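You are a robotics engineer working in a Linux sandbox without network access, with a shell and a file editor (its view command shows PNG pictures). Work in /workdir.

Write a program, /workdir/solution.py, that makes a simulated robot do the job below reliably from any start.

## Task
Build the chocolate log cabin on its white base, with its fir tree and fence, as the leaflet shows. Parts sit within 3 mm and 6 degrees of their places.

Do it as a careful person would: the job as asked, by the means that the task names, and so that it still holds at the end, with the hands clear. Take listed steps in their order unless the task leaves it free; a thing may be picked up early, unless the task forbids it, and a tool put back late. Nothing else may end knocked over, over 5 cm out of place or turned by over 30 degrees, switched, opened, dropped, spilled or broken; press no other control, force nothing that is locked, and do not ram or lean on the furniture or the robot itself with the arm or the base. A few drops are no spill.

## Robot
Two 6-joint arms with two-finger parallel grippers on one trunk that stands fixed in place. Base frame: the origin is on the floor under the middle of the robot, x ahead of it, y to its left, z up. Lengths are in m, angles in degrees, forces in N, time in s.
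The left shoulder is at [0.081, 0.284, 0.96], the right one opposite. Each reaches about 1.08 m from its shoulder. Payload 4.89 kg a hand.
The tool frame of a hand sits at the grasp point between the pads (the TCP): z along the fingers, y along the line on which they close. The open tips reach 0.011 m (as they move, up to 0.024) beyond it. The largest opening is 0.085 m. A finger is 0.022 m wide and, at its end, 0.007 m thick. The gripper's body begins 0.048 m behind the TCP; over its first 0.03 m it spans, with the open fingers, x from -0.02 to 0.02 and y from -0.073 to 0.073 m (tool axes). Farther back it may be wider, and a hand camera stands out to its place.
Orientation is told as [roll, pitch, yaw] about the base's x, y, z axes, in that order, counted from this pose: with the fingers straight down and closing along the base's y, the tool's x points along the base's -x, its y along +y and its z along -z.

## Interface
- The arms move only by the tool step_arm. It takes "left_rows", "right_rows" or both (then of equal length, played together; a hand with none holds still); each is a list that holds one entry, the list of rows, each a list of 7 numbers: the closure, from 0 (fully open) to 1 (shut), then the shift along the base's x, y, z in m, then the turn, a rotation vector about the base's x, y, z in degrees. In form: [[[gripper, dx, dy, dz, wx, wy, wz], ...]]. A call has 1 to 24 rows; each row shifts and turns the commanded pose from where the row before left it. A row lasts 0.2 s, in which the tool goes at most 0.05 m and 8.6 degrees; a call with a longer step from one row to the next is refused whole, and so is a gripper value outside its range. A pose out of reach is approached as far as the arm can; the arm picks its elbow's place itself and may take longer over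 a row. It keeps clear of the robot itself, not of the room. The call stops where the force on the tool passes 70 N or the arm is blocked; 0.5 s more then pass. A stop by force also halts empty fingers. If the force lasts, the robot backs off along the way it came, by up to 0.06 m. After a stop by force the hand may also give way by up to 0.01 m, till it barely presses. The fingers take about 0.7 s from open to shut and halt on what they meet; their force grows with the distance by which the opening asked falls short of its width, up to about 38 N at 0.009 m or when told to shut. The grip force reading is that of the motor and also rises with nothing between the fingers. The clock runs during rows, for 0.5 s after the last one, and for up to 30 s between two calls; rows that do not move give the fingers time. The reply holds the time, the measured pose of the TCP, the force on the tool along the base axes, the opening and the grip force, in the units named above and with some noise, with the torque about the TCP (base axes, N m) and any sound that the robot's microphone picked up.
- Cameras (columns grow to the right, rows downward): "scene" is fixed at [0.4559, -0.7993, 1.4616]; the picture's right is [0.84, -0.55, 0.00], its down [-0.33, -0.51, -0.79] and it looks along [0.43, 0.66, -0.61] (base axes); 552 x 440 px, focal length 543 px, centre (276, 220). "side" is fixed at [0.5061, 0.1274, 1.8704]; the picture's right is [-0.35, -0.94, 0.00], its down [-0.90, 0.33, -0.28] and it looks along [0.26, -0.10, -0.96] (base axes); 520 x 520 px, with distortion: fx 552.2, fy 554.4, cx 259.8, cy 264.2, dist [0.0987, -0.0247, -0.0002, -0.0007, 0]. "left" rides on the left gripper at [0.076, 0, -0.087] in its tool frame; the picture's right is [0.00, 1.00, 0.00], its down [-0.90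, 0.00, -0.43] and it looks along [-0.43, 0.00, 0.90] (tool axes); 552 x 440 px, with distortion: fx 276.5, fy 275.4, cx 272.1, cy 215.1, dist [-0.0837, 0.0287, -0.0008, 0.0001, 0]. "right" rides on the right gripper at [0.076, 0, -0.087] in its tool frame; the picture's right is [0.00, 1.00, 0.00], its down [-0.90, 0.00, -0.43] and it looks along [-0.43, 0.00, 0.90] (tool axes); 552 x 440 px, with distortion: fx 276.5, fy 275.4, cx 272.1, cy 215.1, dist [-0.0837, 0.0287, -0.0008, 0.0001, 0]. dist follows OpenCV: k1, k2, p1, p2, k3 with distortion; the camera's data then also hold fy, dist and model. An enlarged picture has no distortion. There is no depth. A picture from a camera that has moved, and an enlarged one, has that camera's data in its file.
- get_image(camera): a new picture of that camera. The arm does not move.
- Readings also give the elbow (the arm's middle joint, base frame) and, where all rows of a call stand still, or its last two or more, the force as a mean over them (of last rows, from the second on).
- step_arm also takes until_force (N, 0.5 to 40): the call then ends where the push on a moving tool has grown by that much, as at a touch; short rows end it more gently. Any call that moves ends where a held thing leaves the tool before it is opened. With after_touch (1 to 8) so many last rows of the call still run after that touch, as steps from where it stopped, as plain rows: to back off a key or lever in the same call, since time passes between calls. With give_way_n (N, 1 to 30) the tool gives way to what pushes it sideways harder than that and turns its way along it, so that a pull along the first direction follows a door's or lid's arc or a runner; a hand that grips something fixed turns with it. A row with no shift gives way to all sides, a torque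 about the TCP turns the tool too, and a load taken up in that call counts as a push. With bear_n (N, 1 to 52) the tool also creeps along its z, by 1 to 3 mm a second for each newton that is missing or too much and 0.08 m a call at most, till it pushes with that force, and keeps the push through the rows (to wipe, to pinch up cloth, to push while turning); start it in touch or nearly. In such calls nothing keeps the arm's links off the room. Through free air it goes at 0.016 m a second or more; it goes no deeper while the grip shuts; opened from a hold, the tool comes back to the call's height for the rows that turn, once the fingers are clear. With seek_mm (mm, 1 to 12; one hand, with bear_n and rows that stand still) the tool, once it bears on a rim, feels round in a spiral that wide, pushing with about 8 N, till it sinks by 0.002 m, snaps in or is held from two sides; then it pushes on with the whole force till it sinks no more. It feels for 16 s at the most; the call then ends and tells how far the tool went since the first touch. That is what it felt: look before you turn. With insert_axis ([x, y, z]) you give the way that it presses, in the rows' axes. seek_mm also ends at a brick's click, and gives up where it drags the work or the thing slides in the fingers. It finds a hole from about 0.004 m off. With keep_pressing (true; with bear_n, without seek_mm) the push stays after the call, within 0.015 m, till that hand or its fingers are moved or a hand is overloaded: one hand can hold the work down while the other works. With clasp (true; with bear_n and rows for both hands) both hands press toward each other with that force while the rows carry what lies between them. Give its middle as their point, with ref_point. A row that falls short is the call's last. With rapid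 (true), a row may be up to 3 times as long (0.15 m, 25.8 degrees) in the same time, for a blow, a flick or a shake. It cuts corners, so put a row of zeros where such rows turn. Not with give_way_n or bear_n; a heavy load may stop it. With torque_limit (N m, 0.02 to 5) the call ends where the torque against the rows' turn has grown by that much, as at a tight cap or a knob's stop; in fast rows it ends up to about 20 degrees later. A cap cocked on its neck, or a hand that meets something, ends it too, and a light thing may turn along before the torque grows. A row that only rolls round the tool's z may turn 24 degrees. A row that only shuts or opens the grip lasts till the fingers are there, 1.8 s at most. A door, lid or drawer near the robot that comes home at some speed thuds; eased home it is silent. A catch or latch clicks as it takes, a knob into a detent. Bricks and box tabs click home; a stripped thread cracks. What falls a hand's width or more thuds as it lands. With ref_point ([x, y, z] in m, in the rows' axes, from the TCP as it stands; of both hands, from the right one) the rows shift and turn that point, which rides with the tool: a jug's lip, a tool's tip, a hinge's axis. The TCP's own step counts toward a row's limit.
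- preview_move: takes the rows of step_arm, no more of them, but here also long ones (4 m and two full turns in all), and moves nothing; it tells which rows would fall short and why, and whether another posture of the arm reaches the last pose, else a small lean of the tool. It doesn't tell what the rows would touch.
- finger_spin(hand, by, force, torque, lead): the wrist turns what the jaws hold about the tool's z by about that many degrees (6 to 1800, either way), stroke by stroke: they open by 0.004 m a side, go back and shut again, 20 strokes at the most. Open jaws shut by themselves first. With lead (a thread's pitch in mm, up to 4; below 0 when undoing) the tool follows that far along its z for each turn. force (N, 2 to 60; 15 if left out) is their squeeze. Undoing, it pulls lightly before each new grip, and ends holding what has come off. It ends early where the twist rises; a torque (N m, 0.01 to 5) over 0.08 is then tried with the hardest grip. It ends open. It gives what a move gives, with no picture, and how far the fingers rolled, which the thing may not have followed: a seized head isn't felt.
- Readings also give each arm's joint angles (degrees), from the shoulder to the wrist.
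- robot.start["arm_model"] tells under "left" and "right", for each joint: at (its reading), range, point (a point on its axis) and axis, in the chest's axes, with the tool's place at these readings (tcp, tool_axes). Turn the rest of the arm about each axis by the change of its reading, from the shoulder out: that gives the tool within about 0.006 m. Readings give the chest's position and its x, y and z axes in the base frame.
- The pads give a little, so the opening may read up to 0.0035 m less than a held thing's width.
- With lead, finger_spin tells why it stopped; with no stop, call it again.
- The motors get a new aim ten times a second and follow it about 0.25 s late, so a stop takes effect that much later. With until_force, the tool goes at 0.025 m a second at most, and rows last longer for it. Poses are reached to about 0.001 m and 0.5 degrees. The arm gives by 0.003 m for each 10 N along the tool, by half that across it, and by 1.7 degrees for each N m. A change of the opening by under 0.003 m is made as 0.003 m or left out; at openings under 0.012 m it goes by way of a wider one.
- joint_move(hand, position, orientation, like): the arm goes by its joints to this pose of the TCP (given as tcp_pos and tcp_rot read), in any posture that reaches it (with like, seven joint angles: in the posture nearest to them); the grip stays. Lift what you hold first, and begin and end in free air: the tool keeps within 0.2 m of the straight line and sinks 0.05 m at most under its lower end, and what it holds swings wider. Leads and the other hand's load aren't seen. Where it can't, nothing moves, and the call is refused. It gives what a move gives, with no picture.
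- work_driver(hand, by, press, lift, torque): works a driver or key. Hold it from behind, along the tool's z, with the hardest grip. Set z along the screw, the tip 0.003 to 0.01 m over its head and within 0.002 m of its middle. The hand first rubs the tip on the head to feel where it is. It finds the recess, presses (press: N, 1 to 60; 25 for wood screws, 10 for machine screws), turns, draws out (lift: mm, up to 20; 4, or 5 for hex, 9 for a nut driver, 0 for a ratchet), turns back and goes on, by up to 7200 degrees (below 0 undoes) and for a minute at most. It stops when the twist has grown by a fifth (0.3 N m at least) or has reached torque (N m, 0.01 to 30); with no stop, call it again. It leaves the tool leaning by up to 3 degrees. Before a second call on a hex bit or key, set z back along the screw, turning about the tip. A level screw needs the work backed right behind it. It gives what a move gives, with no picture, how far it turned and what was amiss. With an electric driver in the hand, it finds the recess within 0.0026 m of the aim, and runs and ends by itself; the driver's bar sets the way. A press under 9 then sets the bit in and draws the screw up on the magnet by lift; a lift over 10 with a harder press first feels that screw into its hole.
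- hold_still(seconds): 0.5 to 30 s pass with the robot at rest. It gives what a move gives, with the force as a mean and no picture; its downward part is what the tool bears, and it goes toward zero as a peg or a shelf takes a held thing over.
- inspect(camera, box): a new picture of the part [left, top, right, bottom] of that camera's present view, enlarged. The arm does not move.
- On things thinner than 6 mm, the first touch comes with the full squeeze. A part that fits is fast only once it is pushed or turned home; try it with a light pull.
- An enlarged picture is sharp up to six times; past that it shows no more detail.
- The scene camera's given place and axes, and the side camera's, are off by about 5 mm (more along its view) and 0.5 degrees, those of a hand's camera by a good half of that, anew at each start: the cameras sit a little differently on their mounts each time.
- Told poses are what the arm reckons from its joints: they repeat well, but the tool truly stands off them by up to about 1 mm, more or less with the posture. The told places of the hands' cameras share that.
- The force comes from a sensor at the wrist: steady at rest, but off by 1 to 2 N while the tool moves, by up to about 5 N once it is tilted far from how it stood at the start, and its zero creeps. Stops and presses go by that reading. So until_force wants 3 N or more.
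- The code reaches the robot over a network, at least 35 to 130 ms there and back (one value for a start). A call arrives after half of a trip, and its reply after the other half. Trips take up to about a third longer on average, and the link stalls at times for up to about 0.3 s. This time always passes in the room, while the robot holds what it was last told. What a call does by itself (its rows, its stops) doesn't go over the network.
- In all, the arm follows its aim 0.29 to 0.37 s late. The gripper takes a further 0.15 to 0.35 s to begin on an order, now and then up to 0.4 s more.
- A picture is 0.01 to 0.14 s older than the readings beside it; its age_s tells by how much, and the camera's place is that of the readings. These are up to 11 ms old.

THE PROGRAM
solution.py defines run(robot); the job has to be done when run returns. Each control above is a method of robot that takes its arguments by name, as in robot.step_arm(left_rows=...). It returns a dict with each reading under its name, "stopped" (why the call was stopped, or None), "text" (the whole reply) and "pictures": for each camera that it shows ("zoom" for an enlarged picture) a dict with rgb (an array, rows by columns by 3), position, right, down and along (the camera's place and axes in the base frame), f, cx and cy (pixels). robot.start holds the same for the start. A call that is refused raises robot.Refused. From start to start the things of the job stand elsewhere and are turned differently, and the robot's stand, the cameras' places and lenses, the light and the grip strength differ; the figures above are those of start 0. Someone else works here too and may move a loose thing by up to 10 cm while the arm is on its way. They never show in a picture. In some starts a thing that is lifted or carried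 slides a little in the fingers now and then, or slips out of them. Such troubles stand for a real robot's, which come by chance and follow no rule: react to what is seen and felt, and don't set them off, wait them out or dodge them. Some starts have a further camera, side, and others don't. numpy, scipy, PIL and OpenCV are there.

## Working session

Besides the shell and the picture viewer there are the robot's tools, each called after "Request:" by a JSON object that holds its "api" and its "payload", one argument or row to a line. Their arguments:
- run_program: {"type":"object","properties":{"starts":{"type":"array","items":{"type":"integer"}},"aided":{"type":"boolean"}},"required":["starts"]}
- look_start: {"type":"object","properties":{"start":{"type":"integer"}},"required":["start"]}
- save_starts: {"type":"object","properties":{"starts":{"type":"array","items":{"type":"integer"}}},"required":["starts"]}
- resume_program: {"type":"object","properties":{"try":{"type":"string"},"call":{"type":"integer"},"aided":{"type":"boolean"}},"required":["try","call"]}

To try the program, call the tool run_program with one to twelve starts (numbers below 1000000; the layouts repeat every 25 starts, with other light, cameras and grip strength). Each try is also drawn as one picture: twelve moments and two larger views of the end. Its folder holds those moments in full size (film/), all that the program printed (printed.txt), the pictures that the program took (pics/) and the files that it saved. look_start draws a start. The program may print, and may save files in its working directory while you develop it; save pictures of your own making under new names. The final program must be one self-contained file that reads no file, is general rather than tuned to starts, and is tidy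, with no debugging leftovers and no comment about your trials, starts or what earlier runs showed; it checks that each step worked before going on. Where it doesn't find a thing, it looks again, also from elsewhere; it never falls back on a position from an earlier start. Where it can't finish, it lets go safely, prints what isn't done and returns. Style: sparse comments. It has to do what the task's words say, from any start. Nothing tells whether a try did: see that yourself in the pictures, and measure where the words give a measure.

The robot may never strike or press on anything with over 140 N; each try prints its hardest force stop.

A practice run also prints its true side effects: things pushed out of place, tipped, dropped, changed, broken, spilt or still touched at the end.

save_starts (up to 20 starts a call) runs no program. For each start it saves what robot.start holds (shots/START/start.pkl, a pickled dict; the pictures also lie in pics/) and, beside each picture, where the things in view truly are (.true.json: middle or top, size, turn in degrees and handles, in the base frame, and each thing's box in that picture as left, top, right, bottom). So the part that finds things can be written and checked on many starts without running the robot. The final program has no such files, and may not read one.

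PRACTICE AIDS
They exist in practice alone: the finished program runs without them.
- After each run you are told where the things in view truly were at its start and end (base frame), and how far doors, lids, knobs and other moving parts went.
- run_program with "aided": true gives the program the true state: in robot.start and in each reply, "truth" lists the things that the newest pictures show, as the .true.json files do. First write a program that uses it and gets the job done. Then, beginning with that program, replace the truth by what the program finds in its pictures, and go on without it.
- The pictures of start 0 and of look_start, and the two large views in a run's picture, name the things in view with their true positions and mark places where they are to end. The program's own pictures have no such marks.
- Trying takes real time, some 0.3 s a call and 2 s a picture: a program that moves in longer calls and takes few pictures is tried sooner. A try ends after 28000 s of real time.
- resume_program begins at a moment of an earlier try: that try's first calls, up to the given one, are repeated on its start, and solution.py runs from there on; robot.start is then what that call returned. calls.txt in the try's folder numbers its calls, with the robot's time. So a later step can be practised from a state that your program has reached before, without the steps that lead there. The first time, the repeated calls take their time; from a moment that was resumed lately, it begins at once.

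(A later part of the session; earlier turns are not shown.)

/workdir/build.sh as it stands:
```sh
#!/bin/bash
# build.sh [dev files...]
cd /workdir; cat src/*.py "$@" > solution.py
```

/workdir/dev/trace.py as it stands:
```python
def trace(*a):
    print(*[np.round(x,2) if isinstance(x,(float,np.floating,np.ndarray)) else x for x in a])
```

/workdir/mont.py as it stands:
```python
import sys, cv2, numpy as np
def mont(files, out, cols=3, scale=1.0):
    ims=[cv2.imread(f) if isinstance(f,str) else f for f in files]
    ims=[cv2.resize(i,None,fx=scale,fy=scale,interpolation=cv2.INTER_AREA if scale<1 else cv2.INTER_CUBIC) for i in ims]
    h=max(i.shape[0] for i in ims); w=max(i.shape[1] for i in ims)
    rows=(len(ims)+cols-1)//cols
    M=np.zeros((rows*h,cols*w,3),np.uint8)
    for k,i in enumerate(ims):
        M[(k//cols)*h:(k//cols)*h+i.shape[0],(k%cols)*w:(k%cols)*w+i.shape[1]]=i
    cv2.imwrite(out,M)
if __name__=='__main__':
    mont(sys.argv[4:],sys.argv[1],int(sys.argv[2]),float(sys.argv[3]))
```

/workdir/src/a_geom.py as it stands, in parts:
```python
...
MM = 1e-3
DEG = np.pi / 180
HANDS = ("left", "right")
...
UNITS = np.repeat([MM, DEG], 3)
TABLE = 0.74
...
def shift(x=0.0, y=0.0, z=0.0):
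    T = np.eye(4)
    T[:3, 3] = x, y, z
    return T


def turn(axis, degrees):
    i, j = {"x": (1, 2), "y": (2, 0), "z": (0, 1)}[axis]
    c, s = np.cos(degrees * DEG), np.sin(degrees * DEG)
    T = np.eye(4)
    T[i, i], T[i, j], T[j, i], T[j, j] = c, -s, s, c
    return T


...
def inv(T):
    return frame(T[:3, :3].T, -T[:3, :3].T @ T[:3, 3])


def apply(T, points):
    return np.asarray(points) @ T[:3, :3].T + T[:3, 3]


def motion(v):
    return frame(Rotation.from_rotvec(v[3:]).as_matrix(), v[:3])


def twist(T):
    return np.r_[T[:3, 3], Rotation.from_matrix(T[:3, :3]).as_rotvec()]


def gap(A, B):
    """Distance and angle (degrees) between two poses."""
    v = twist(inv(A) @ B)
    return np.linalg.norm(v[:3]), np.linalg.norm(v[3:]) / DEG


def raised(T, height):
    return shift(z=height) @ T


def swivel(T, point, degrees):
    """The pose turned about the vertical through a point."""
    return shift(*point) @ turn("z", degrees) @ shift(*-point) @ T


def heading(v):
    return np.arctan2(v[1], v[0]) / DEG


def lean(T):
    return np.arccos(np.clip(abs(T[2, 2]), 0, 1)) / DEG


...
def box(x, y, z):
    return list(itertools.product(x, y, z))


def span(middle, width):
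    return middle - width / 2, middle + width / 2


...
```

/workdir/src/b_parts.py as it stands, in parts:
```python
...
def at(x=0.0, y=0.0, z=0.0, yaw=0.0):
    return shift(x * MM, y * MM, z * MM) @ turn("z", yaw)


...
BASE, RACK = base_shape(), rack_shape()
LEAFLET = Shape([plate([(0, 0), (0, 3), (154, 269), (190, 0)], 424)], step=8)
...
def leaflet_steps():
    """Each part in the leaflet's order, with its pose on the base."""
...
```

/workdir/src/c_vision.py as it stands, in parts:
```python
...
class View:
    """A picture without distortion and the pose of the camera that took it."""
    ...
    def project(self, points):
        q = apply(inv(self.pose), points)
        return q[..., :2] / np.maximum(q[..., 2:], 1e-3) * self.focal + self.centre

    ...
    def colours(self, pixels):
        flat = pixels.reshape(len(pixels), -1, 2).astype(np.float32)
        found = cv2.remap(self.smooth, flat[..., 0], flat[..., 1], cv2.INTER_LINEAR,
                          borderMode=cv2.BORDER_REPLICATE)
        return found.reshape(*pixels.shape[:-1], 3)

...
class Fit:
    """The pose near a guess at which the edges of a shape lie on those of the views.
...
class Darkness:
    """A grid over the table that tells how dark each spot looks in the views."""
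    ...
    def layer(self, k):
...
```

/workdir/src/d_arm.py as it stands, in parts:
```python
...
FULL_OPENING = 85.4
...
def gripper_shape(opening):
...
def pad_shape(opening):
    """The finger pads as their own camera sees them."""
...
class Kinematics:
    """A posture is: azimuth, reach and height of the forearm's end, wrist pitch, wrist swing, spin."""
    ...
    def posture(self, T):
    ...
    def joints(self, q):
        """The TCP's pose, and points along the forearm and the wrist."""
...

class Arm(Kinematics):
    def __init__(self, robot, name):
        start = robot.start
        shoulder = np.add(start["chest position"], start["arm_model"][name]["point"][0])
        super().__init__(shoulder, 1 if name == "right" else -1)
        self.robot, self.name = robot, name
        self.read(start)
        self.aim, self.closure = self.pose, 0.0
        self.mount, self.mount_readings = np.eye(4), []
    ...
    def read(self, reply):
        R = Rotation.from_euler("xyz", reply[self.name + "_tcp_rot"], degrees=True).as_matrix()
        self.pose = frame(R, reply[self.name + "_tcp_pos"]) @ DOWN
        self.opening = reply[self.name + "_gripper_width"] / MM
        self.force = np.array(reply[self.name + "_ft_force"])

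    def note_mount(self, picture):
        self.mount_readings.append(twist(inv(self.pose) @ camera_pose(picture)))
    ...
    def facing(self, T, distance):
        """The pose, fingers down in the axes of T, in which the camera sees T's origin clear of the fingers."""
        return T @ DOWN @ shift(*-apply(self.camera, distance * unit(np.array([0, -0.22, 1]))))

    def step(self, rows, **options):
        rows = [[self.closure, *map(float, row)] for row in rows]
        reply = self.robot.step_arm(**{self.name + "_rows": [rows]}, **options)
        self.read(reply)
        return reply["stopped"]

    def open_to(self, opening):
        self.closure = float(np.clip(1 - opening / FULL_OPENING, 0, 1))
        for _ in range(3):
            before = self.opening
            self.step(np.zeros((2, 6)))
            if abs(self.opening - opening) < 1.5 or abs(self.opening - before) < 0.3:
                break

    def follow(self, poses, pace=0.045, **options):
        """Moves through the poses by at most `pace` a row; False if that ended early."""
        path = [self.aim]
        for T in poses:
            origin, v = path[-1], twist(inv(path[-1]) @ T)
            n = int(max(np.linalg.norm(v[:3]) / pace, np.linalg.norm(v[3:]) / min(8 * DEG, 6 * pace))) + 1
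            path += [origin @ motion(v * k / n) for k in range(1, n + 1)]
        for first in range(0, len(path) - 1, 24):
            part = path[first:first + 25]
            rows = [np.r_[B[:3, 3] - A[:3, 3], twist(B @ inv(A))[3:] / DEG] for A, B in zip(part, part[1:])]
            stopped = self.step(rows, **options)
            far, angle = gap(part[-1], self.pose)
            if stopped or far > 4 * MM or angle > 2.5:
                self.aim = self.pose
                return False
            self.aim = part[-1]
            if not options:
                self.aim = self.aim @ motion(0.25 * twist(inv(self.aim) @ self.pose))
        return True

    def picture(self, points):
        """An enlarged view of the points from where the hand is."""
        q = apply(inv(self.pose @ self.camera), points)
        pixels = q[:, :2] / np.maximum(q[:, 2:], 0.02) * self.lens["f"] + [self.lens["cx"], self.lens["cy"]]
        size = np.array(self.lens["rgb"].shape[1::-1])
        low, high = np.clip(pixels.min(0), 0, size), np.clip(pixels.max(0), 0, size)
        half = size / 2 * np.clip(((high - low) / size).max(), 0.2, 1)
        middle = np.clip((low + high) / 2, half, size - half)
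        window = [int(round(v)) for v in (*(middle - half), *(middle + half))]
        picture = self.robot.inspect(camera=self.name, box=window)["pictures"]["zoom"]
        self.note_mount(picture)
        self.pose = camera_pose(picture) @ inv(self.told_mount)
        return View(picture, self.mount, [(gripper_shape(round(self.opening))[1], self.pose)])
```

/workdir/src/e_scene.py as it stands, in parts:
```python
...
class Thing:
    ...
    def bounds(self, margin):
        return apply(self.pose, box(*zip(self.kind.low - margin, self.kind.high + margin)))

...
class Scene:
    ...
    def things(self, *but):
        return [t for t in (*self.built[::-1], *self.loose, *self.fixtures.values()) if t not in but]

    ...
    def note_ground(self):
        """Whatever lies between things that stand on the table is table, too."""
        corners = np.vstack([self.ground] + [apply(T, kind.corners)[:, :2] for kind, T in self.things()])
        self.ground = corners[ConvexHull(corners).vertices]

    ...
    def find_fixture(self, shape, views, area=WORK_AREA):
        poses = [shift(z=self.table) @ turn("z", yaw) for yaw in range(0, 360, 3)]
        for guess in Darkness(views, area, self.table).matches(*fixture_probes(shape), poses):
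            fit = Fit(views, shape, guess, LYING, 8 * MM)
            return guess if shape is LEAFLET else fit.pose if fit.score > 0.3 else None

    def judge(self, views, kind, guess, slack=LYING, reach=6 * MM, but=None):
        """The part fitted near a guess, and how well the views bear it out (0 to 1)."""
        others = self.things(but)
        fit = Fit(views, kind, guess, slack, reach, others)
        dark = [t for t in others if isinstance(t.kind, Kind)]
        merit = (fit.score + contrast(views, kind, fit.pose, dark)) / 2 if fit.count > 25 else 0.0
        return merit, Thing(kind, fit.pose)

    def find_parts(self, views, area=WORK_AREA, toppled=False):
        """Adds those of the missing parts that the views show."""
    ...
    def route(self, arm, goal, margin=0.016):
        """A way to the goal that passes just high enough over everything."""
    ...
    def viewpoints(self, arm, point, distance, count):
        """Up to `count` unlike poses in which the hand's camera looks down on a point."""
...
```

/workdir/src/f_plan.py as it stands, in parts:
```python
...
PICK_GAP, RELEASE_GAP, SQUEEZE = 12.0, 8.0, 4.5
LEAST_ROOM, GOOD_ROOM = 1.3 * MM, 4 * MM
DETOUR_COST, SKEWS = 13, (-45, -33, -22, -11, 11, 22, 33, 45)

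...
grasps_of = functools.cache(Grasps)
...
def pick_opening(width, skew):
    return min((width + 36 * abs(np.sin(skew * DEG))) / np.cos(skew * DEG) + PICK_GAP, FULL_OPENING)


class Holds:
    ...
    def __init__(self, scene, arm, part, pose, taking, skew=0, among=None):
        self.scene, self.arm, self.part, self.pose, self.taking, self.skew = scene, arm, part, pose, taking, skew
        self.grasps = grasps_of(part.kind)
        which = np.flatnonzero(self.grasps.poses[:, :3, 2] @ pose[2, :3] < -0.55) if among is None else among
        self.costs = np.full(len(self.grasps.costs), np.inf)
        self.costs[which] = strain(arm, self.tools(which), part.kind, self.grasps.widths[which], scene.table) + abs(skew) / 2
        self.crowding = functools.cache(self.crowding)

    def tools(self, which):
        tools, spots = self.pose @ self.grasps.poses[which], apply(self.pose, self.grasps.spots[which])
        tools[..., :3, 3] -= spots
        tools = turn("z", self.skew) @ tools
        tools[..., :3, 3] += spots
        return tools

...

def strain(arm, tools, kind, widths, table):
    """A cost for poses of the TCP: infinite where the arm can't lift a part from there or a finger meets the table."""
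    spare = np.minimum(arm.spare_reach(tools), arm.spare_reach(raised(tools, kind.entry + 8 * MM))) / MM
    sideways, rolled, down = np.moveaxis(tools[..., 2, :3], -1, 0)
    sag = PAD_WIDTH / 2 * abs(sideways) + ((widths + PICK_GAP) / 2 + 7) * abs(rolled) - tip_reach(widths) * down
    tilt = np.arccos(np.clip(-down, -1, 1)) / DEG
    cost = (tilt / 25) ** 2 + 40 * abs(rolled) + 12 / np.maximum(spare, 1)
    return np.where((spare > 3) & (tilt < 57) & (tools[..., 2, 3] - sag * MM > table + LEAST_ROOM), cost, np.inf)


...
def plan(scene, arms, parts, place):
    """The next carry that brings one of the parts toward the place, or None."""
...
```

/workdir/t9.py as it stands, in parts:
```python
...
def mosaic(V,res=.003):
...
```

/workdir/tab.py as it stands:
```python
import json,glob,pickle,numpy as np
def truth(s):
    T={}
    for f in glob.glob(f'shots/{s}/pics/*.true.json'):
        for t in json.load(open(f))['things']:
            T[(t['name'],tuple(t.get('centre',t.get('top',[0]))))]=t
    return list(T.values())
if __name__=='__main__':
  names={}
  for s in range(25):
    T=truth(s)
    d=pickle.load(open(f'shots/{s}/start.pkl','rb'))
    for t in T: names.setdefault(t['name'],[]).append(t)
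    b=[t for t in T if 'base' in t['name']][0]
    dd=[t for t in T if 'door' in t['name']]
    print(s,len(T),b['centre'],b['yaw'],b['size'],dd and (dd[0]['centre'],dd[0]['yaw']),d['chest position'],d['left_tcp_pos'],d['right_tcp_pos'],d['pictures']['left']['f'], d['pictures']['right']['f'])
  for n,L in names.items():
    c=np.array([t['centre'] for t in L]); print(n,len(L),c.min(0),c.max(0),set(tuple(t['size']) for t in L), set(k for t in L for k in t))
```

View /workdir/tmp/a.png

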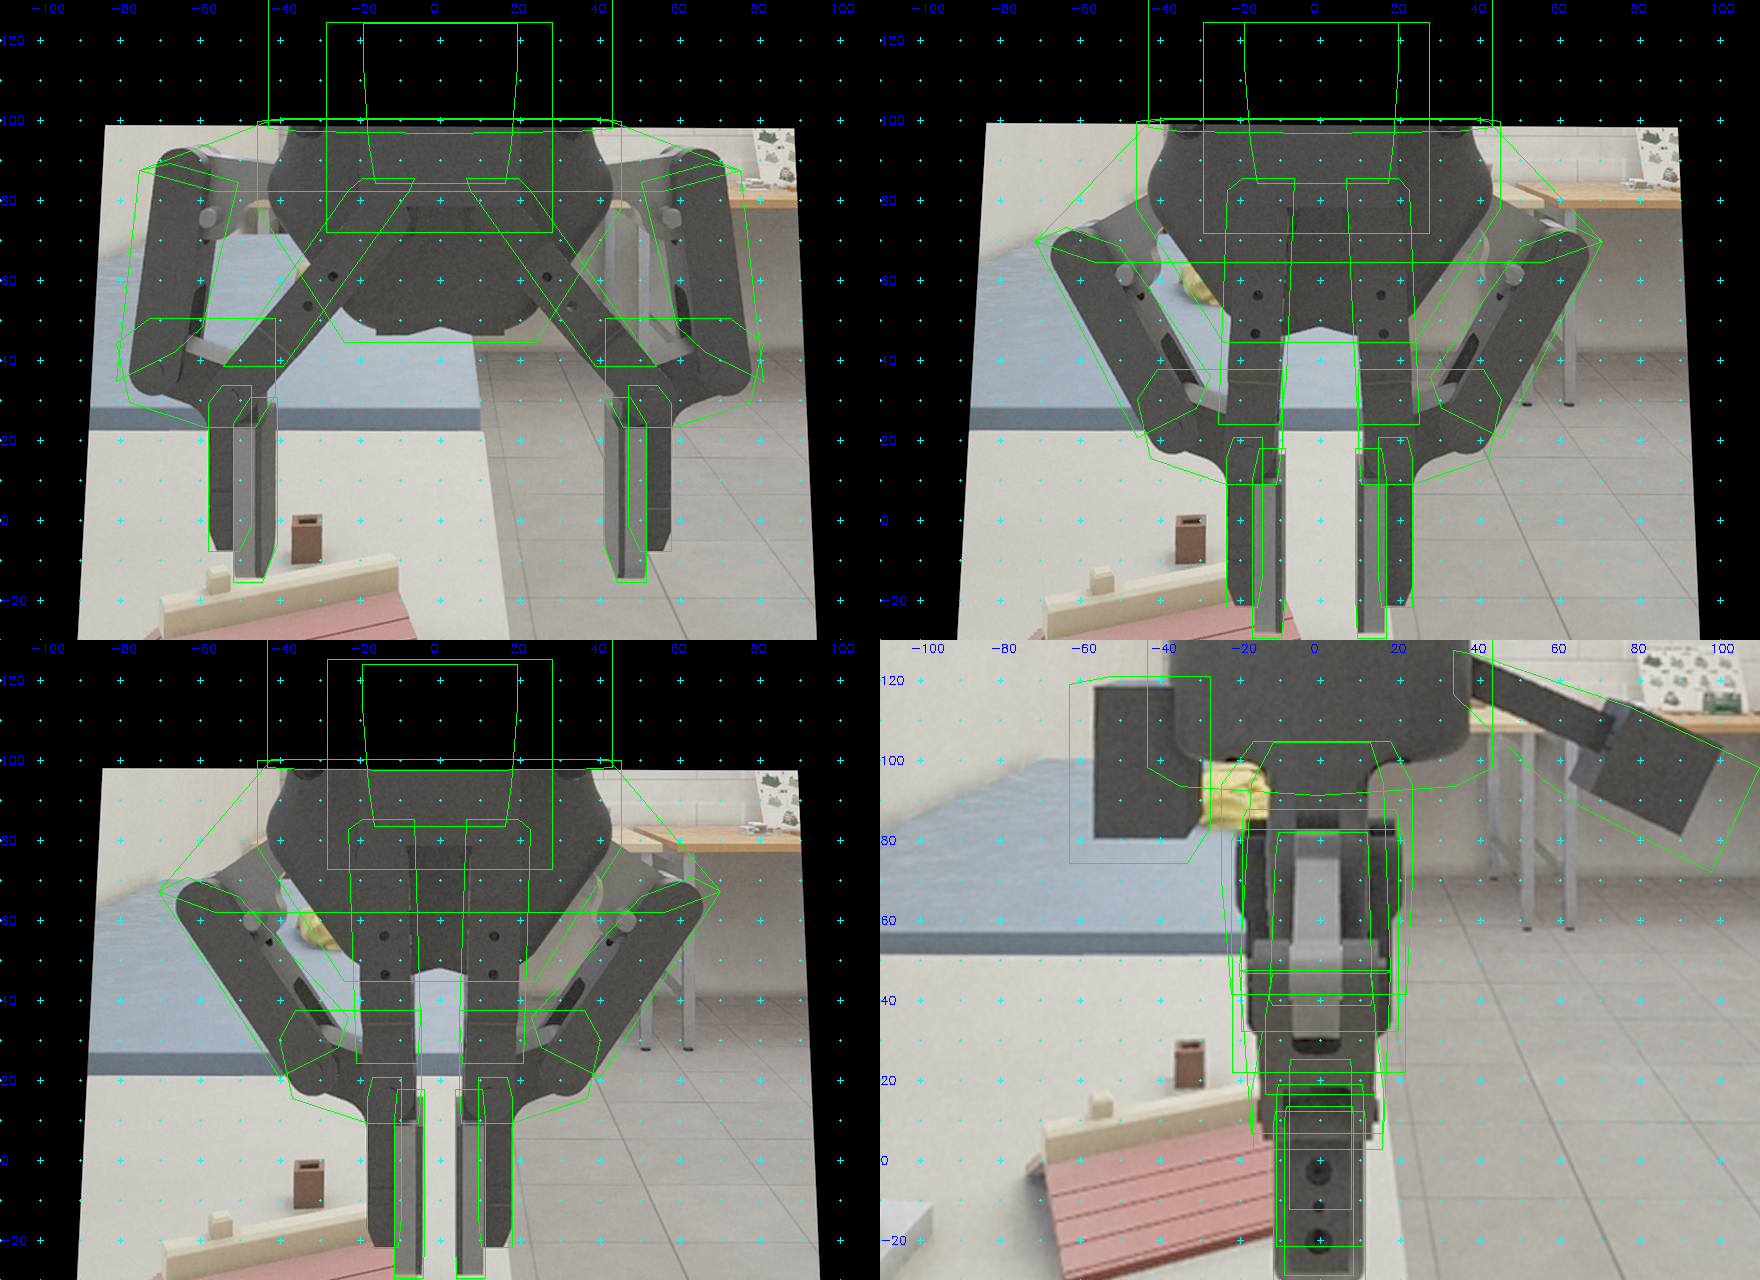

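```bash
cd /workdir && ls runs/007_start0/pics | head -8; cat runs/007_start0/pics/$(ls runs/007_start0/pics | grep json | tail -1); df -h . | tail -1
python3 - <<'E'
p='src/f_plan.py'; s=open(p).read()
s=s.replace('13, (-45, -33, -22, -11, 11, 22, 33, 45)','11, (-55, -44, -33, -22, -11, 11, 22, 33, 44, 55)')
s=s.replace('''        self.costs[which] = strain(arm, self.tools(which), part.kind, self.grasps.widths[which], scene.table) + abs(skew) / 2
''','''        floor = apply(pose, part.kind.corners)[:, 2].min()
        self.costs[which] = strain(arm, self.tools(which), part.kind, self.grasps.widths[which], floor) + abs(skew) / 2
''')
s=s.replace('def strain(arm, tools, kind, widths, table):','def strain(arm, tools, kind, widths, floor):').replace('> table + LEAST_ROOM','> floor + LEAST_ROOM').replace("or a finger meets the table.","or a finger passes below it.")
open(p,'w').write(s)

p='src/d_arm.py'; s=open(p).read()
s=s.replace('''        self.force = np.array(reply[self.name + "_ft_force"])
''','''        self.force = np.array(reply[self.name + "_ft_force"])
        self.grip_force = reply[self.name + "_grasp_force"]
''')
s=s.replace('''    def picture(self''','''    def settle(self, T):
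        """Goes to a pose and corrects for the friction in the joints."""
        self.follow([T], pace=0.01)
        for _ in range(4):
            far, angle = gap(T, self.pose)
            if far < 0.2 * MM and angle < 0.15 or far > 5 * MM:
                break
            self.step([0.8 * row(self.pose, T)])
        self.aim = self.pose

    def picture(self''')
s=s.replace('''rows = [np.r_[B[:3, 3] - A[:3, 3], twist(B @ inv(A))[3:] / DEG] for A, B in zip(part, part[1:])]
            stopped = self.step(rows, **options)''','''stopped = self.step([row(A, B) for A, B in itertools.pairwise(part)], **options)''')
s=s.replace('''rows = [[self.closure, *map(float, row)] for row in rows]''','''rows = [[self.closure, *map(float, numbers)] for numbers in rows]''')
s=s.replace('''class Arm(''','''def row(A, B):
    return np.r_[B[:3, 3] - A[:3, 3], twist(B @ inv(A))[3:] / DEG]


class Arm(''')
s=s.rstrip('\n')+'''

    def calibrate(self, base_views, base, finger_views):
        """Finds how the camera truly sits on the hand. Returns the base's pose, or None if the views disagree."""
        def sighting(view, fit, doubt):
            spread = np.linalg.inv(fit.info) + np.diag((doubt * UNITS) ** 2)
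            return inv(view.pose) @ fit.pose, np.linalg.cholesky(np.linalg.inv(spread)).T

        fits = [(v, Fit([v], BASE, base, (8, 8, 8, 1, 1, 3), 10 * MM)) for v in base_views]
        trace("base scores", np.array([f.score for _, f in fits]))
        sightings = [(v.told, None, *sighting(v, fit, np.repeat([0.3, 0.05], 3))) for v, fit in fits if fit.score > 0.4]
        count = len(sightings)
        if count < 4:
            return None
        for view, tool, opening in finger_views:
            fit = Fit([view], pad_shape(opening), tool, (3, 3, 3, 0.4, 0.4, 0.4), 6 * MM)
            trace("finger score", fit.score)
            if fit.score > 0.35:
                sightings.append((view.told, tool, *sighting(view, fit, np.repeat([0.25, 0.4], 3))))

        def misses(x):
            mount, moved = motion(x[:6] * UNITS), base @ motion(x[6:] * UNITS)
            level = np.r_[x[:6] / np.repeat([3, 0.4], 3), moved[2, :2] / (0.03 * DEG), (moved[2, 3] - TABLE) / MM]
            return np.concatenate([weight @ twist(inv(moved if T is None else T) @ told @ mount @ seen)
                                   for told, T, seen, weight in sightings] + [level])

        result = least_squares(misses, np.zeros(12), loss="soft_l1", f_scale=2)
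        trace("calibration", self.name, result.x, "\\n", result.fun[:-9].reshape(-1, 6))
        if abs(result.fun[:6 * count]).max() > 7:
            return None
        self.mount = motion(result.x[:6] * UNITS)
        return base @ motion(result.x[6:] * UNITS)


'''
open(p,'w').write(s)
E
cat > src/g_build.py <<'E'
# ---------------------------------------------------------------- the job

TILES = {"right": [(0.72, -0.58), (0.97, -0.58), (0.97, -0.3), (0.97, -0.03), (0.72, -0.03), (0.72, -0.3)],
         "left": [(0.72, 0.5), (0.99, 0.5), (0.99, 0.24), (0.72, 0.24)]}
HOVER = 0.06
IN_FINGERS = 3, 0.2, 3, 0.4, 4, 0.3


class GiveUp(Exception):
    pass


class Builder:
    def __init__(self, robot):
        self.arms = [Arm(robot, name) for name in HANDS]
        self.scene = Scene()

    # moving about

    def travel(self, arm, goal):
        for other in self.arms:
            if other is not arm and gap(other.aim, other.home)[0] > 0.01:
                self.go(other, other.home)
        return self.go(arm, goal)

    def go(self, arm, goal):
        way = self.scene.route(arm, goal) or self.scene.route(arm, goal, 4 * MM)
        if not way:
            raise GiveUp("no free way for the %s arm" % arm.name)
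        return arm.follow(way)

    # looking

    def sweep(self):
        views = []
        for arm in self.arms:
            arm.open_to(FULL_OPENING)
            for x, y in TILES[arm.name]:
                self.travel(arm, arm.facing(shift(x, y, TABLE) @ turn("y", -18 if x > 0.9 else 0), 0.42))
                views.append((arm, arm.picture(np.array(box(span(x, 0.38), span(y, 0.42), [TABLE])))))
        return views

    def look_around(self, arm, points, distance, count):
        views = []
        arm.open_to(FULL_OPENING)
        for T in self.scene.viewpoints(arm, points.mean(0), distance, count):
            self.travel(arm, T)
            views.append(arm.picture(points))
        return views

    def calibrate(self, arm):
        base = self.scene.base
        base_views, finger_views = self.look_around(arm, base.bounds(0.015), 0.29, 7), []
        self.travel(arm, arm.facing(shift(0.8, arm.shoulder[1] * 1.3, TABLE), 0.36))
        for opening in 85, 42:
            arm.open_to(opening)
            view = arm.picture(Thing(pad_shape(opening), arm.pose).bounds(5 * MM))
            view.blockers = []
            finger_views.append((view, arm.pose, arm.opening))
        pose = arm.calibrate(base_views, base.pose, finger_views)
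        if pose is not None:
            base.pose, self.scene.table = pose, pose[2, 3]
        return pose is not None

    def survey(self):
        scene, waiting = self.scene, self.arms[::-1]
        for _ in range(4):
            seen = self.sweep()
            views = [view for _, view in seen]
            for shape in BASE, LEAFLET:
                scene.find_fixture(shape, views)
            if BASE in scene.fixtures:
                waiting = [arm for arm in waiting if not self.calibrate(arm)]
            if not waiting:
                for arm, view in seen:
                    view.pose = view.told @ arm.mount
                scene.find_fixture(RACK, views)
                scene.find_parts(views)
                scene.note_ground()
                return
        raise GiveUp("the base was not found")

    def refit_base(self, views, others):
        base = self.scene.base
        fit = Fit(views, BASE, base.pose, (1.5, 1.5, 0.4, 0.05, 0.05, 0.5), 3 * MM, others + self.scene.things(base))
        trace("  base", fit.score, fit.count, twist(inv(base.pose) @ fit.pose) / UNITS)
        if fit.score > 0.3:
            base.pose = shift(*fit.pose[:3, 3]) @ turn("z", heading(fit.pose[:, 0]))
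        return fit.score > 0.3

    def refit(self, arm, part, reach):
        """Looks at a loose part from where the hand is; False, and the part forgotten, if it isn't there."""
        merit, seen = self.scene.judge([arm.picture(part.bounds(0.012))], part.kind, part.pose, reach=reach, but=part)
        trace("  refit", merit, twist(inv(part.pose) @ seen.pose) / UNITS)
        part.pose = seen.pose
        if merit < 0.42:
            self.scene.loose.remove(part)
        return merit >= 0.42

    def search(self):
        self.scene.find_parts([view for _, view in self.sweep()])

    # taking and leaving

    def take(self, move):
        arm, part = move.arm, move.part
        grasps = grasps_of(part.kind)
        grasp, width = grasps.poses[move.grasp], grasps.widths[move.grasp]

        def tool():
            return swivel(part.pose @ grasp, apply(part.pose, grasps.spots[move.grasp]), move.skew)

        self.travel(arm, arm.column(tool(), HOVER)[-1])
        arm.open_to(pick_opening(width, move.skew))
        if not self.refit(arm, part, 6 * MM):
            return False
        column = arm.column(tool(), HOVER)
        arm.follow(column[::-1], pace=0.02, until_force=5)
        trace("  down", twist(inv(tool()) @ arm.pose) / UNITS, arm.force)
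        if gap(arm.pose, tool())[0] < 3 * MM:
            arm.settle(tool())
            if self.refit(arm, part, 3 * MM):
                arm.open_to(width - SQUEEZE)
                off = twist(inv(grasp) @ inv(part.pose) @ arm.pose) * [1, 0, 1, 0, 1, 0] * (move.skew == 0)
                trace("  shut", arm.opening - width, arm.grip_force, arm.force, off / UNITS)
                arm.load = Thing(part.kind, inv(grasp @ motion(off)))
                self.scene.loose.remove(part)
        arm.follow(column[1:], pace=0.012)
        return arm.load is not None

    def check_load(self, arm, views):
        held = Thing(arm.load.kind, arm.pose @ arm.load.pose)
        fit = Fit(views, *held, IN_FINGERS, 3 * MM, about=arm.pose @ at(z=15))
        trace("  load", fit.score, fit.count, twist(inv(arm.pose @ at(z=15)) @ fit.pose @ inv(arm.load.pose) @ at(z=15)) / UNITS, arm.opening, arm.grip_force)
        arm.load.pose = inv(arm.pose) @ fit.pose

    def leave(self, move, place):
        arm, scene, kind = move.arm, self.scene, move.part.kind
        width = grasps_of(kind).widths[move.grasp]

        def held():
            return Thing(kind, arm.pose @ arm.load.pose)

        def tool():
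            return (scene.base.pose @ place if move.final else move.goal) @ inv(arm.load.pose)

        self.check_load(arm, [arm.picture(held().bounds(8 * MM))])
        self.travel(arm, arm.column(tool(), kind.entry + 0.02)[-1])
        views = [arm.picture(held().bounds(8 * MM)), arm.picture(scene.base.bounds(5 * MM))]
        self.check_load(arm, views[:1])
        if move.final:
            self.refit_base(views, [held()])
        arm.settle(raised(tool(), kind.entry + 2 * MM))
        trace("  above", twist(inv(tool() @ arm.load.pose) @ held().pose) / UNITS, arm.force)
        free = arm.force
        arm.follow([raised(tool(), -3 * MM)], pace=0.003, until_force=4)
        trace("  touch", twist(inv(tool() @ arm.load.pose) @ held().pose) / UNITS, arm.force - free)
        arm.follow([raised(arm.aim, np.clip(arm.force[2] - free[2], 0, 8) * 0.2 * MM)])
        part = held()
        trace("  eased", twist(inv(tool() @ arm.load.pose) @ held().pose) / UNITS, arm.force - free)
        arm.open_to(width + RELEASE_GAP)
        arm.load = None
        arm.follow(arm.column(arm.aim, HOVER)[1:], pace=0.015)
        if not move.final:
            scene.loose.append(Thing(kind, move.goal))
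            return
        views = [arm.picture(part.bounds(8 * MM)), arm.picture(scene.base.bounds(5 * MM))]
        self.refit_base(views, [part])
        fit = Fit(views, kind, scene.base.pose @ place, (2, 2, 1.5, 2, 2, 2), 3 * MM, scene.things())
        trace("  seated", fit.score, fit.count, twist(inv(scene.base.pose @ place) @ fit.pose) / UNITS)
        scene.built.append(Thing(kind, scene.base.pose @ place))

    def build(self):
        scene, steps = self.scene, leaflet_steps()
        self.survey()
        for _ in range(30):
            if len(scene.built) == len(steps):
                break
            kind, place = steps[len(scene.built)]
            parts = [part for part in scene.loose if part.kind is kind]
            if not parts:
                self.search()
                continue
            move = plan(scene, self.arms, parts, scene.base.pose @ place)
            if move is None:
                raise GiveUp("no way to bring the %s to its place" % kind.name)
            trace("MOVE", len(scene.built), kind.name, move.arm.name, move.cost, move.skew, move.final, move.part.middle / MM, lean(move.goal @ grasps_of(kind).poses[move.grasp]), grasps_of(kind).spots[move.grasp] / MM)
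            place = inv(scene.base.pose) @ move.goal
            if self.take(move):
                self.leave(move, place)
        for arm in self.arms:
            self.go(arm, arm.home)


def run(robot):
    builder = Builder(robot)
    try:
        builder.build()
    except GiveUp as reason:
        print("Not finished:", reason)
E
python3 - <<'E'
p='/workdir/src/e_scene.py'; s=open(p).read()
s=s.replace('''            return guess if shape is LEAFLET else fit.pose if fit.score > 0.3 else None
''','''            trace("fixture", fit.score, twist(fit.pose) / UNITS)
            if shape is LEAFLET or fit.score > 0.3:
                self.fixtures[shape] = Thing(shape, guess if shape is LEAFLET else fit.pose)
            return
''')
open(p,'w').write(s)
E
cat > dev/hooks.py <<'E'


import pickle, time, traceback
np.set_printoptions(precision=2,suppress=True,linewidth=200)
_LOG=[]; _PICS=[]; _ST={'n':0,'clock':0,'b':None}
def trace(*a):
    _LOG.append(f"[{_ST['n']} {_ST['clock']:.0f}s p{len(_PICS)-1}] "+' '.join(str(np.round(x,2)) if isinstance(x,(float,np.floating,np.ndarray)) else str(x) for x in a))
class _Spy:
    def __init__(s,r): s.r=r; s.start=r.start; s.Refused=r.Refused
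    def __getattr__(s,name):
        def call(**k):
            _ST['n']+=1; rep=getattr(s.r,name)(**k); _ST['clock']=rep.get('clock',_ST['clock'])
            if rep.get('stopped') and not 'until_force' in k: trace('STOPPED',rep['stopped'])
            for line in rep['text'].split('\n'):
                if 'sound' in line or 'thud' in line or 'short' in line: trace('TEXT',line[:200])
            if name=='inspect': _ST['pic']=rep['pictures']['zoom']; _ST['truth']=rep.get('truth')
            return rep
        return call
_picture=Arm.picture
def _name(k): return getattr(k,'name',None) or {BASE:'base',RACK:'rack',LEAFLET:'leaflet'}[k]
def _pic(self,points):
    v=_picture(self,points); S=_ST['b'].scene
    _PICS.append(dict(_ST['pic'],rgb=cv2.imencode('.jpg',v.rgb,[1,97,cv2.IMWRITE_JPEG_SAMPLING_FACTOR,0x111111])[1],n=_ST['n'],cam=self.name,tool=self.pose,opening=self.opening,mount=self.mount,truth=_ST['truth'],table=S.table,
        load=self.load and (self.load.kind.name,self.load.pose),things=[(_name(t.kind),t.pose,t in S.built) for t in S.things()]))
    return v
Arm.picture=_pic
_init=Builder.__init__
def _i(self,robot): _ST['b']=self; _init(self,robot)
Builder.__init__=_i
_run=run
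def run(robot):
    t=time.time()
    try: _run(_Spy(robot))
    except Exception: trace(traceback.format_exc()); print(traceback.format_exc()[-600:])
    trace('END real',round(time.time()-t),'cpu',round(time.process_time()))
    open('trace.txt','w').write('\n'.join(_LOG)+'\n'); pickle.dump(_PICS,open('pics.pkl','wb'))
E
./build.sh dev/hooks.py; python3 -c "import solution"
```

```text
000_left.json
000_left.png
000_right.json
000_right.png
000_scene.json
000_scene.png
000_side.json
000_side.png
{"position": [0.6325, 0.24, 1.151], "right": [-0.0029, 1.0, -0.0023], "down": [0.9022, 0.0036, 0.4313], "along": [0.4313, -0.0008, -0.9022], "f": 404.4, "cx": 274.5, "cy": 336.1, "age_s": 0.113}/dev/vda        252G  1.8G   80G   3% /
```

Request:
{"api": "run_program", "payload": {
  "starts": [4],
  "aided": true
}}

```text
start 4: the program ran to its end; ended at 1127 s after 833 calls; force stops 0; side effects: none; picture: runs/008_start4/film.png
truly, at the start (base frame, m): showpiece base middle [0.808, -0.15, 0.76], turned -90.0 degrees; long chocolate log middle [0.71, 0.065, 0.749], turned 88.0 degrees; long chocolate log middle [0.651, -0.089, 0.749], turned -103.0 degrees; short chocolate log middle [0.697, 0.227, 0.749], turned 40.0 degrees; short chocolate log middle [0.77, 0.347, 0.749], turned -5.0 degrees; long chocolate log middle [0.965, 0.206, 0.749], turned -138.0 degrees; long chocolate log middle [0.787, 0.082, 0.749], turned 49.0 degrees; short chocolate log middle [0.781, 0.251, 0.749], turned -92.0 degrees; short chocolate log middle [0.839, 0.237, 0.749], turned -75.0 degrees; long chocolate log middle [0.881, 0.104, 0.749], turned -88.0 degrees; long chocolate log middle [0.968, 0.038, 0.749], turned 98.0 degrees; chocolate gable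 middle [0.952, 0.353, 0.763], turned 10.0 degrees; chocolate gable middle [1.082, 0.223, 0.763], turned 148.0 degrees; chocolate roof middle [0.739, -0.401, 0.772], turned 107.0 degrees; chocolate chimney middle [0.911, -0.561, 0.753], turned -119.0 degrees; chocolate door piece middle [0.855, -0.354, 0.773], turned -83.0 degrees
truly, at the end (base frame, m): showpiece base middle [0.808, -0.15, 0.76], turned -90.0 degrees; long chocolate log middle [0.836, -0.073, 0.792], turned 1.0 degrees; long chocolate log middle [0.792, -0.118, 0.779], turned 90.0 degrees; short chocolate log middle [0.697, 0.227, 0.749], turned 40.0 degrees; short chocolate log middle [0.823, -0.162, 0.788], turned 1.0 degrees; long chocolate log middle [0.789, -0.121, 0.817], turned 94.0 degrees; long chocolate log middle [0.854, -0.117, 0.803], turned 92.0 degrees; short chocolate log middle [0.824, -0.163, 0.807], turned 2.0 degrees; short chocolate log middle [0.819, -0.075, 0.812], turned 2.0 degrees; long chocolate log middle [0.856, -0.117, 0.779], turned -90.0 degrees; long chocolate log middle [0.852, -0.119, 0.821], turned 93.0 degrees; chocolate gable middle [0.918, 0.16, 0.763], turned 4.0 degrees; chocolate gable middle [1.082, 0.223, 0.763], turned 148.0 degrees; chocolate roof middle [0.739, -0.401, 0.772], turned 107.0 degrees; chocolate chimney middle [0.911, -0.561, 0.753], turned -119.0 degrees; chocolate door piece middle [0.855, -0.354, 0.773], turned -83.0 degrees
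```

```bash
cd /workdir && head -128 runs/008_start4/trace.txt | cut -c1-150 | grep -v rejected; tail -1 runs/008_start4/trace.txt; grep rejected runs/008_start4/trace.txt | awk '{print $5,$6,$7}' | sort | uniq | tr '\n' ';' | cut -c1-600
```

```text
[24 28s p9] fixture 0.52 [ 806.4  -149.14  739.21    0.43    0.26  -90.02]
[24 28s p9] fixture 0.4 [1039.4   -94.69  741.05    0.21   -0.38   -7.11]
[44 60s p18] base scores [0.7  0.54 0.57 0.7  0.63 0.62 0.7 ]
[44 60s p18] finger score 0.56
[44 60s p18] finger score 0.64
[44 60s p18] calibration right [ 0.34  1.95 -1.29 -0.06 -0.08 -0.23  0.99  1.49  1.79 -0.11 -0.43  0.06] 
 [[-0.47 -0.96  1.86  0.21 -0.29 -0.07]
 [ 0.19  0.24 -1.51  0.4   0.05  0.3 ]
 [ 0.36  0.53 -0.81  0.68  0.57 -0.4 ]
 [-0.21 -0.27  0.35 -0.46  0.01  0.23]
 [ 0.41  1.   -0.73  0.26  0.44  0.48]
 [ 0.7   0.12  0.12  0.11  0.25 -0.11]
 [-1.06 -0.65  1.17 -0.22  0.09  0.07]
 [ 0.65  0.02 -0.17 -0.01  0.46 -0.18]
 [-0.18 -0.02  0.38  0.01  0.44 -0.14]]
[61 87s p25] STOPPED stopped in row 16 (left hand): the arm was blocked (forearm on something outside); the commanded pose is now the measured one
[65 90s p27] base scores [0.64 0.66 0.56 0.58 0.57 0.61 0.61]
[65 90s p27] finger score 0.52
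[65 90s p27] finger score 0.58
[65 90s p27] calibration left [ 0.05  2.33 -2.05  0.29  0.03 -0.01  0.15 -0.45 -0.08  0.01  0.01 -0.2 ] 
 [[-0.59 -1.49  1.07 -0.07  0.22  0.33]
 [-0.41  0.11  0.64 -0.95  1.83  0.13]
 [ 1.75  1.06 -0.85  1.47 -1.83 -0.02]
 [-0.56  0.26 -0.24 -0.36  3.06  0.07]
 [ 0.02 -0.44 -0.57  0.05 -0.81 -0.64]
 [-0.17 -0.22  1.48  1.29  0.49  0.08]
 [ 0.36  0.63 -1.13 -0.24 -0.1  -0.04]
 [ 1.22 -0.16 -0.72 -0.12  0.68  0.23]
 [-0.79 -0.2   1.06 -0.05  0.77  0.31]]
[65 90s p27] fixture 0.46 [ 854.29 -353.19  738.84   -0.11   -0.83  -83.7 ]
[65 90s p27] found long log 0.71 [651.19 -88.19 750.45   0.03  -0.09  77.44]
[65 90s p27] found lower tree half 0.7 [ 907.23 -357.38  760.47    0.03   -0.3   -83.62]
[65 90s p27] found door 0.68 [ 854.3  -353.51  746.5    -0.25   -0.63  -83.43]
[65 90s p27] found long log 0.64 [967.26  37.3  750.3    0.05  -0.03  97.54]
[65 90s p27] found fence 0.64 [ 865.29 -448.88  747.28   -0.06   -0.67  -83.56]
[65 90s p27] found short log 0.64 [838.06 236.62 749.96   0.05  -0.07 105.43]
[65 90s p27] found upper tree half 0.63 [ 918.11 -453.06  746.73   -0.08   -0.59  -84.31]
[65 90s p27] found short log 0.63 [780.37 250.43 750.09  -0.02  -0.04  88.03]
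[65 90s p27] found short log 0.61 [770.17 346.66 749.05   0.07   0.14  -5.33]
[65 90s p27] found short log 0.59 [709.27  52.93 749.8   -0.05  -0.11  88.34]
[65 90s p27] found long log 0.55 [879.56 112.54 749.72   0.02  -0.1   91.8 ]
[65 90s p27] MOVE 0 long log right 9.73 0 True [651.19 -88.19 750.45] 0.02 [ 4.5  0.  -0. ]
[69 106s p28]   refit 0.62 [-0.35 -0.23 -0.94 -0.05  0.35  0.06]
[70 110s p28]   down [ 0.35 -0.   -0.45  0.12  0.23 -0.1 ] [-0.3 -0.3  0.2]
[76 115s p29]   refit 0.53 [-0.21  0.03  0.05 -0.06  0.02 -0.  ]
[78 119s p29]   shut -0.3 23.2 [-0.4  0.3  1. ] [-0.52  0.   -0.11 -0.    0.11 -0.  ]
[80 121s p30]   load 0.38 285 [-0.41  0.03  0.72  0.14 -0.42 -0.14] 17.5 23.9
[83 126s p32]   load 0.46 286 [ 0.05 -0.09 -0.11 -0.19  0.04  0.05] 17.5 23.9
[83 126s p32]   base 0.6 1291 [-0.43  0.49  0.24 -0.    0.01  0.24]
[88 132s p32]   above [-0.13  0.13 11.04  0.35 -0.18  0.02] [-0.3  0.2  0.8]
[89 134s p32]   touch [-0.29  0.48 -0.85 -0.15  0.02  0.02] [-0.4 -0.1  0.8]
[90 135s p32]   eased [-0.32  0.48 -0.74 -0.15  0.12  0.02] [-0.3 -0.3  0.2]
[94 138s p34]   base 0.55 1676 [ 0.2  -0.17 -0.35  0.05  0.01  0.  ]
[94 138s p34]   seated 0.43 660 [-0.63  0.65  0.07  1.64  0.64 -0.03]
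[94 138s p34] MOVE 1 long log left 13.62 0 True [879.56 112.54 749.72] 18.0 [10.18  0.    0.27]
[98 148s p35]   refit 0.6 [-4.07 -0.46  0.23 -0.14  0.05 -0.15]
[99 151s p35]   down [ 0.57  0.47  0.7   0.17 -0.12 -0.1 ] [ 0.   0.7 -0.5]
[105 156s p36]   refit 0.57 [-4.19  0.09 -0.46 -0.17 -0.1  -0.  ]
[107 160s p36]   shut -0.3 23.5 [-0.8  1.2  0.8] [ 4.06  0.   -2.25  0.   -0.53  0.  ]
[109 162s p37]   load 0.46 303 [-1.34 -0.09  1.49 -0.08 -0.18  0.23] 17.5 23.3
[112 164s p39]   load 0.45 303 [-0.13 -0.02  0.34 -0.26 -0.1   0.13] 17.5 24.1
[112 164s p39]   base 0.5 1054 [ 0.36 -0.11  0.35 -0.04 -0.02 -0.2 ]
[117 169s p39]   above [-0.54 -0.33 10.49  0.13  0.05  0.11] [-0.5  0.8 -0.8]
[118 171s p39]   touch [-0.54  0.01 -1.02 -0.63  0.05  0.06] [-0.8 -2.1  2.6]
[119 172s p39]   eased [-0.54  0.15 -1.22 -0.53  0.05  0.03] [-1.3 -0.5  5.1]
[123 177s p41]   base 0.5 1612 [-0.1  -0.18 -0.27  0.04 -0.02  0.01]
[123 177s p41]   seated 0.46 666 [ 0.98  0.19  0.54 -2.08 -0.7  -0.04]
[123 177s p41] MOVE 2 short log right 9.82 0 True [709.27  52.93 749.8 ] 0.0 [-3.5  0.  -0. ]
[127 187s p42]   refit 0.54 [-0.77 -0.72  0.25 -0.06 -0.04  0.05]
[128 191s p42]   down [ 0.04  0.12  0.2  -0.07 -0.12 -0.22] [-0.6  0.5  0.8]
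[134 196s p43]   refit 0.45 [ 0.68 -0.01 -0.01 -0.01 -0.03  0.02]
[136 199s p43]   shut -0.3 23.7 [-0.5  0.4  0.3] [1.11 0.   0.09 0.   0.11 0.  ]
[138 201s p44]   load 0.36 232 [ 0.02  0.02  0.52 -0.05 -1.86 -0.01] 17.5 23.6
[141 205s p46]   load 0.4 232 [-0.13 -0.03  0.51 -0.02  1.01  0.08] 17.5 22.9
[141 205s p46]   base 0.62 936 [-0.54  0.65  0.29 -0.04  0.01  0.2 ]
[146 210s p46]   above [ 0.03  0.14 11.2  -0.03  0.04  0.15] [-0.4  0.3  0.1]
[147 212s p46]   touch [ 0.55  0.38  4.43  0.07 -0.36  0.25] [ 0.2 -0.2  0.8]
[148 213s p46]   eased [-0.04 -0.27  4.41  0.37 -0.06 -0.25] [ 0.3 -0.2  0.5]
[152 217s p48]   base 0.69 1035 [-0.06 -0.04  0.03  0.01  0.    0.01]
[152 217s p48]   seated 0.3 538 [-1.08 -0.24  2.21 -0.75 -2.35  0.01]
[152 217s p48] MOVE 3 short log left 12.12 0 True [770.17 346.66 749.05] 18.0 [-1.04  0.    0.28]
[156 225s p49]   refit 0.69 [ 0.11 -0.02 -0.07 -0.04  0.27 -0.11]
[157 229s p49]   down [-0.28 -0.26  0.37  0.24 -0.01  0.05] [ 0.6  0.3 -0.5]
[163 234s p50]   refit 0.61 [ 0.17  0.03  0.18 -0.03 -0.04  0.01]
[165 237s p50]   shut -0.3 24.5 [ 0.5  0.2 -0.5] [-0.22 -0.   -0.1   0.   -0.08 -0.  ]
[167 239s p51]   load 0.46 242 [-0.7  -0.01  0.96 -0.06 -0.47  0.03] 17.5 24.0
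[170 244s p53]   load 0.4 242 [ 0.13 -0.11  0.08  0.01 -0.05  0.1 ] 17.5 24.5
[170 244s p53]   base 0.55 708 [ 0.45 -0.5  -0.1  -0.03  0.   -0.22]
[175 249s p53]   above [ 0.56 -0.43 10.7  -0.29  0.05 -0.  ] [ 0.8  0.9 -1. ]
[176 252s p53]   touch [-0.44  0.   -0.9  -0.2   0.05  0.03] [0.  0.2 1.5]
[177 253s p53]   eased [-0.34  0.   -0.8  -0.2   0.05  0.03] [0.3 0.  1.2]
[181 256s p55]   base 0.6 847 [-0.02 -0.02 -0.09 -0.02 -0.05  0.02]
[181 256s p55]   seated 0.4 542 [-1.42  0.55  0.24  0.29  0.77 -0.07]
[181 256s p55] MOVE 4 long log left 18.47 0 True [967.26  37.3  750.3 ] 36.0 [5.59 0.   0.55]
[184 264s p56]   refit 0.62 [ 0.65 -0.66 -0.81 -0.06  0.   -0.27]
[185 267s p56]   down [-0.09  0.51 -0.23 -0.1   0.14 -0.22] [-0.6  0.2  0.8]
[191 272s p57]   refit 0.57 [-0.17  0.12 -0.3  -0.07 -0.05  0.11]
[193 276s p57]   shut -0.3 21.9 [-1.3  0.4  0.5] [ 0.03  0.   -0.38 -0.    0.19 -0.  ]
[194 278s p57] STOPPED stopped in row 6 (left hand): the held thing left the tool; the commanded pose is now the measured one
[195 278s p58]   load 0.1 175 [-1.1   0.03  0.87 -0.04 -1.03  0.01] 11.0 0.1
[198 281s p60]   load 0.06 180 [ 0.01 -0.14  2.82  0.15 -1.62 -0.11] 14.1 0.0
[198 281s p60]   base 0.77 945 [-0.72 -0.09 -0.14  0.01  0.06 -0.02]
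[203 287s p60]   above [-0.46 -0.   11.45  0.13 -0.14  0.25] [-0.3  0.9  0.7]
[204 288s p60]   touch [-0.06  0.33 -2.75  0.13 -0.14 -0.25] [ 0.2 -0.2  0.8]
[205 289s p60]   eased [-0.06  0.33 -2.95  0.13 -0.14 -0.25] [ 0.  -0.3  0.9]
[209 293s p62]   base 0.75 958 [ 0.54 -0.14  0.2   0.   -0.03 -0.02]
[209 293s p62]   seated 0.26 740 [-1.32  1.07 -0.56  3.91  1.09 -0.66]
[232 323s p72] found chimney 0.76 [ 911.18 -560.17  753.72    0.02   -0.03   60.79]
[833 1127s p294] END real 1203 cpu 75
chimney 0.34 [725.36;chimney 0.35 [666.9;chimney 0.39 [709.65;chimney 0.4 [749.8;door 0.29 [723.61;door 0.3 [706.68;door 0.31 [;fence 0.28 [;fence 0.29 [703.92;gable 0.21 [;gable 0.22 [;gable 0.23 [;gable 0.25 [683.36;gable 0.26 [682.47;gable 0.26 [684.58;gable 0.27 [684.08;gable 0.27 [687.77;gable 0.28 [688.54;gable 0.28 [935.08;gable 0.29 [;gable 0.29 [688.65;gable 0.29 [932.36;gable 0.29 [932.57;gable 0.29 [933.1;gable 0.29 [933.33;gable 0.3 [;gable 0.3 [917.15;gable 0.3 [917.27;gable 0.3 [917.45;gable 0.3 [917.7;gable 0.3 [917.8;gable 0.3 [917.89;gable 0.3 [932.68;gable 0.3 [933.05;gable 0
```

```bash
cd /workdir && cat >> dev/util.py <<'E'
KINDS={k.name:k for k,_ in leaflet_steps()}; KINDS.update(base=BASE,rack=RACK,leaflet=LEAFLET)
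def loadrun(d):
    out=[]
    for p in pickle.load(open(glob.glob(f'/workdir/runs/{d}/pics.pkl')[0],'rb')):
        p['rgb']=cv2.imdecode(p['rgb'],1); v=View(p,p['mount'],[(gripper_shape(round(p['opening']))[1],p['tool'])]); v.p=p; out.append(v)
    return out
def scene_at(v):
    S=Scene(); S.table=v.p['table']
    for n,T,b in v.p['things']:
        if n not in KINDS: continue
        t=Thing(KINDS[n],T)
        if isinstance(t.kind,Kind): (S.built if b else S.loose).append(t)
        else: S.fixtures[t.kind]=t
    return S
def bgr(v): return v.rgb[...,::-1].copy()
E
cat > t16.py <<'E'
from t9 import *
V=loadrun('008_start4'); M={v.p['cam']:v.p['mount'] for v in V}
S=scene_at(V[28]); S.loose=[]; W=V[:10]
for v in W: v.pose=v.told@M[v.p['cam']]
D=Darkness(W,WORK_AREA,S.table,[S.fixtures[LEAFLET]])
ims=[mosaic(W)]+[np.dstack([(D.layer(k)[::-1,::-1]*255).astype(np.uint8)]*3) for k in (3,10)]
ims+=[bgr(v) for v in W[:3]]
mont(ims,'tmp/a.png',3)
for s in (0,1,2,3,4,5,8,9,11,18,20,23):
    v=load(s)[6]; X,Y=np.meshgrid(np.arange(.4,.52,.01),np.arange(.5,1.2,.005),indexing='ij')
    g=v.colours(v.project(np.stack([X,Y,0*X],-1))).sum(2); d=np.median(np.log(g[:,4:]/g[:,:-4]),0); print(s,Y[0,d.argmax()+2].round(3),d.max().round(2),end='; ')
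A=Kinematics([.06,.42,.96],-1); print(A.joints(A.posture(V[26].p['tool']))[1][8]*1000,A.joints(A.posture(V[0].p['tool']))[1][8]*1000,A.joints(A.posture(A.home))[1][8]*1000)
E
python3 t16.py
```

```text
0 0.715 0.67; 1 0.77 0.63; 2 0.82 0.64; 3 0.77 0.63; 4 0.665 0.66; 5 0.81 0.62; 8 0.72 0.71; 9 0.815 0.62; 11 0.72 0.73; 18 0.72 0.69; 20 0.865 0.67; 23 0.715 0.65; [ 659.    605.48 1231.75] [ 563.2   595.53 1305.88] [ 385.3   519.06 1292.  ]
```

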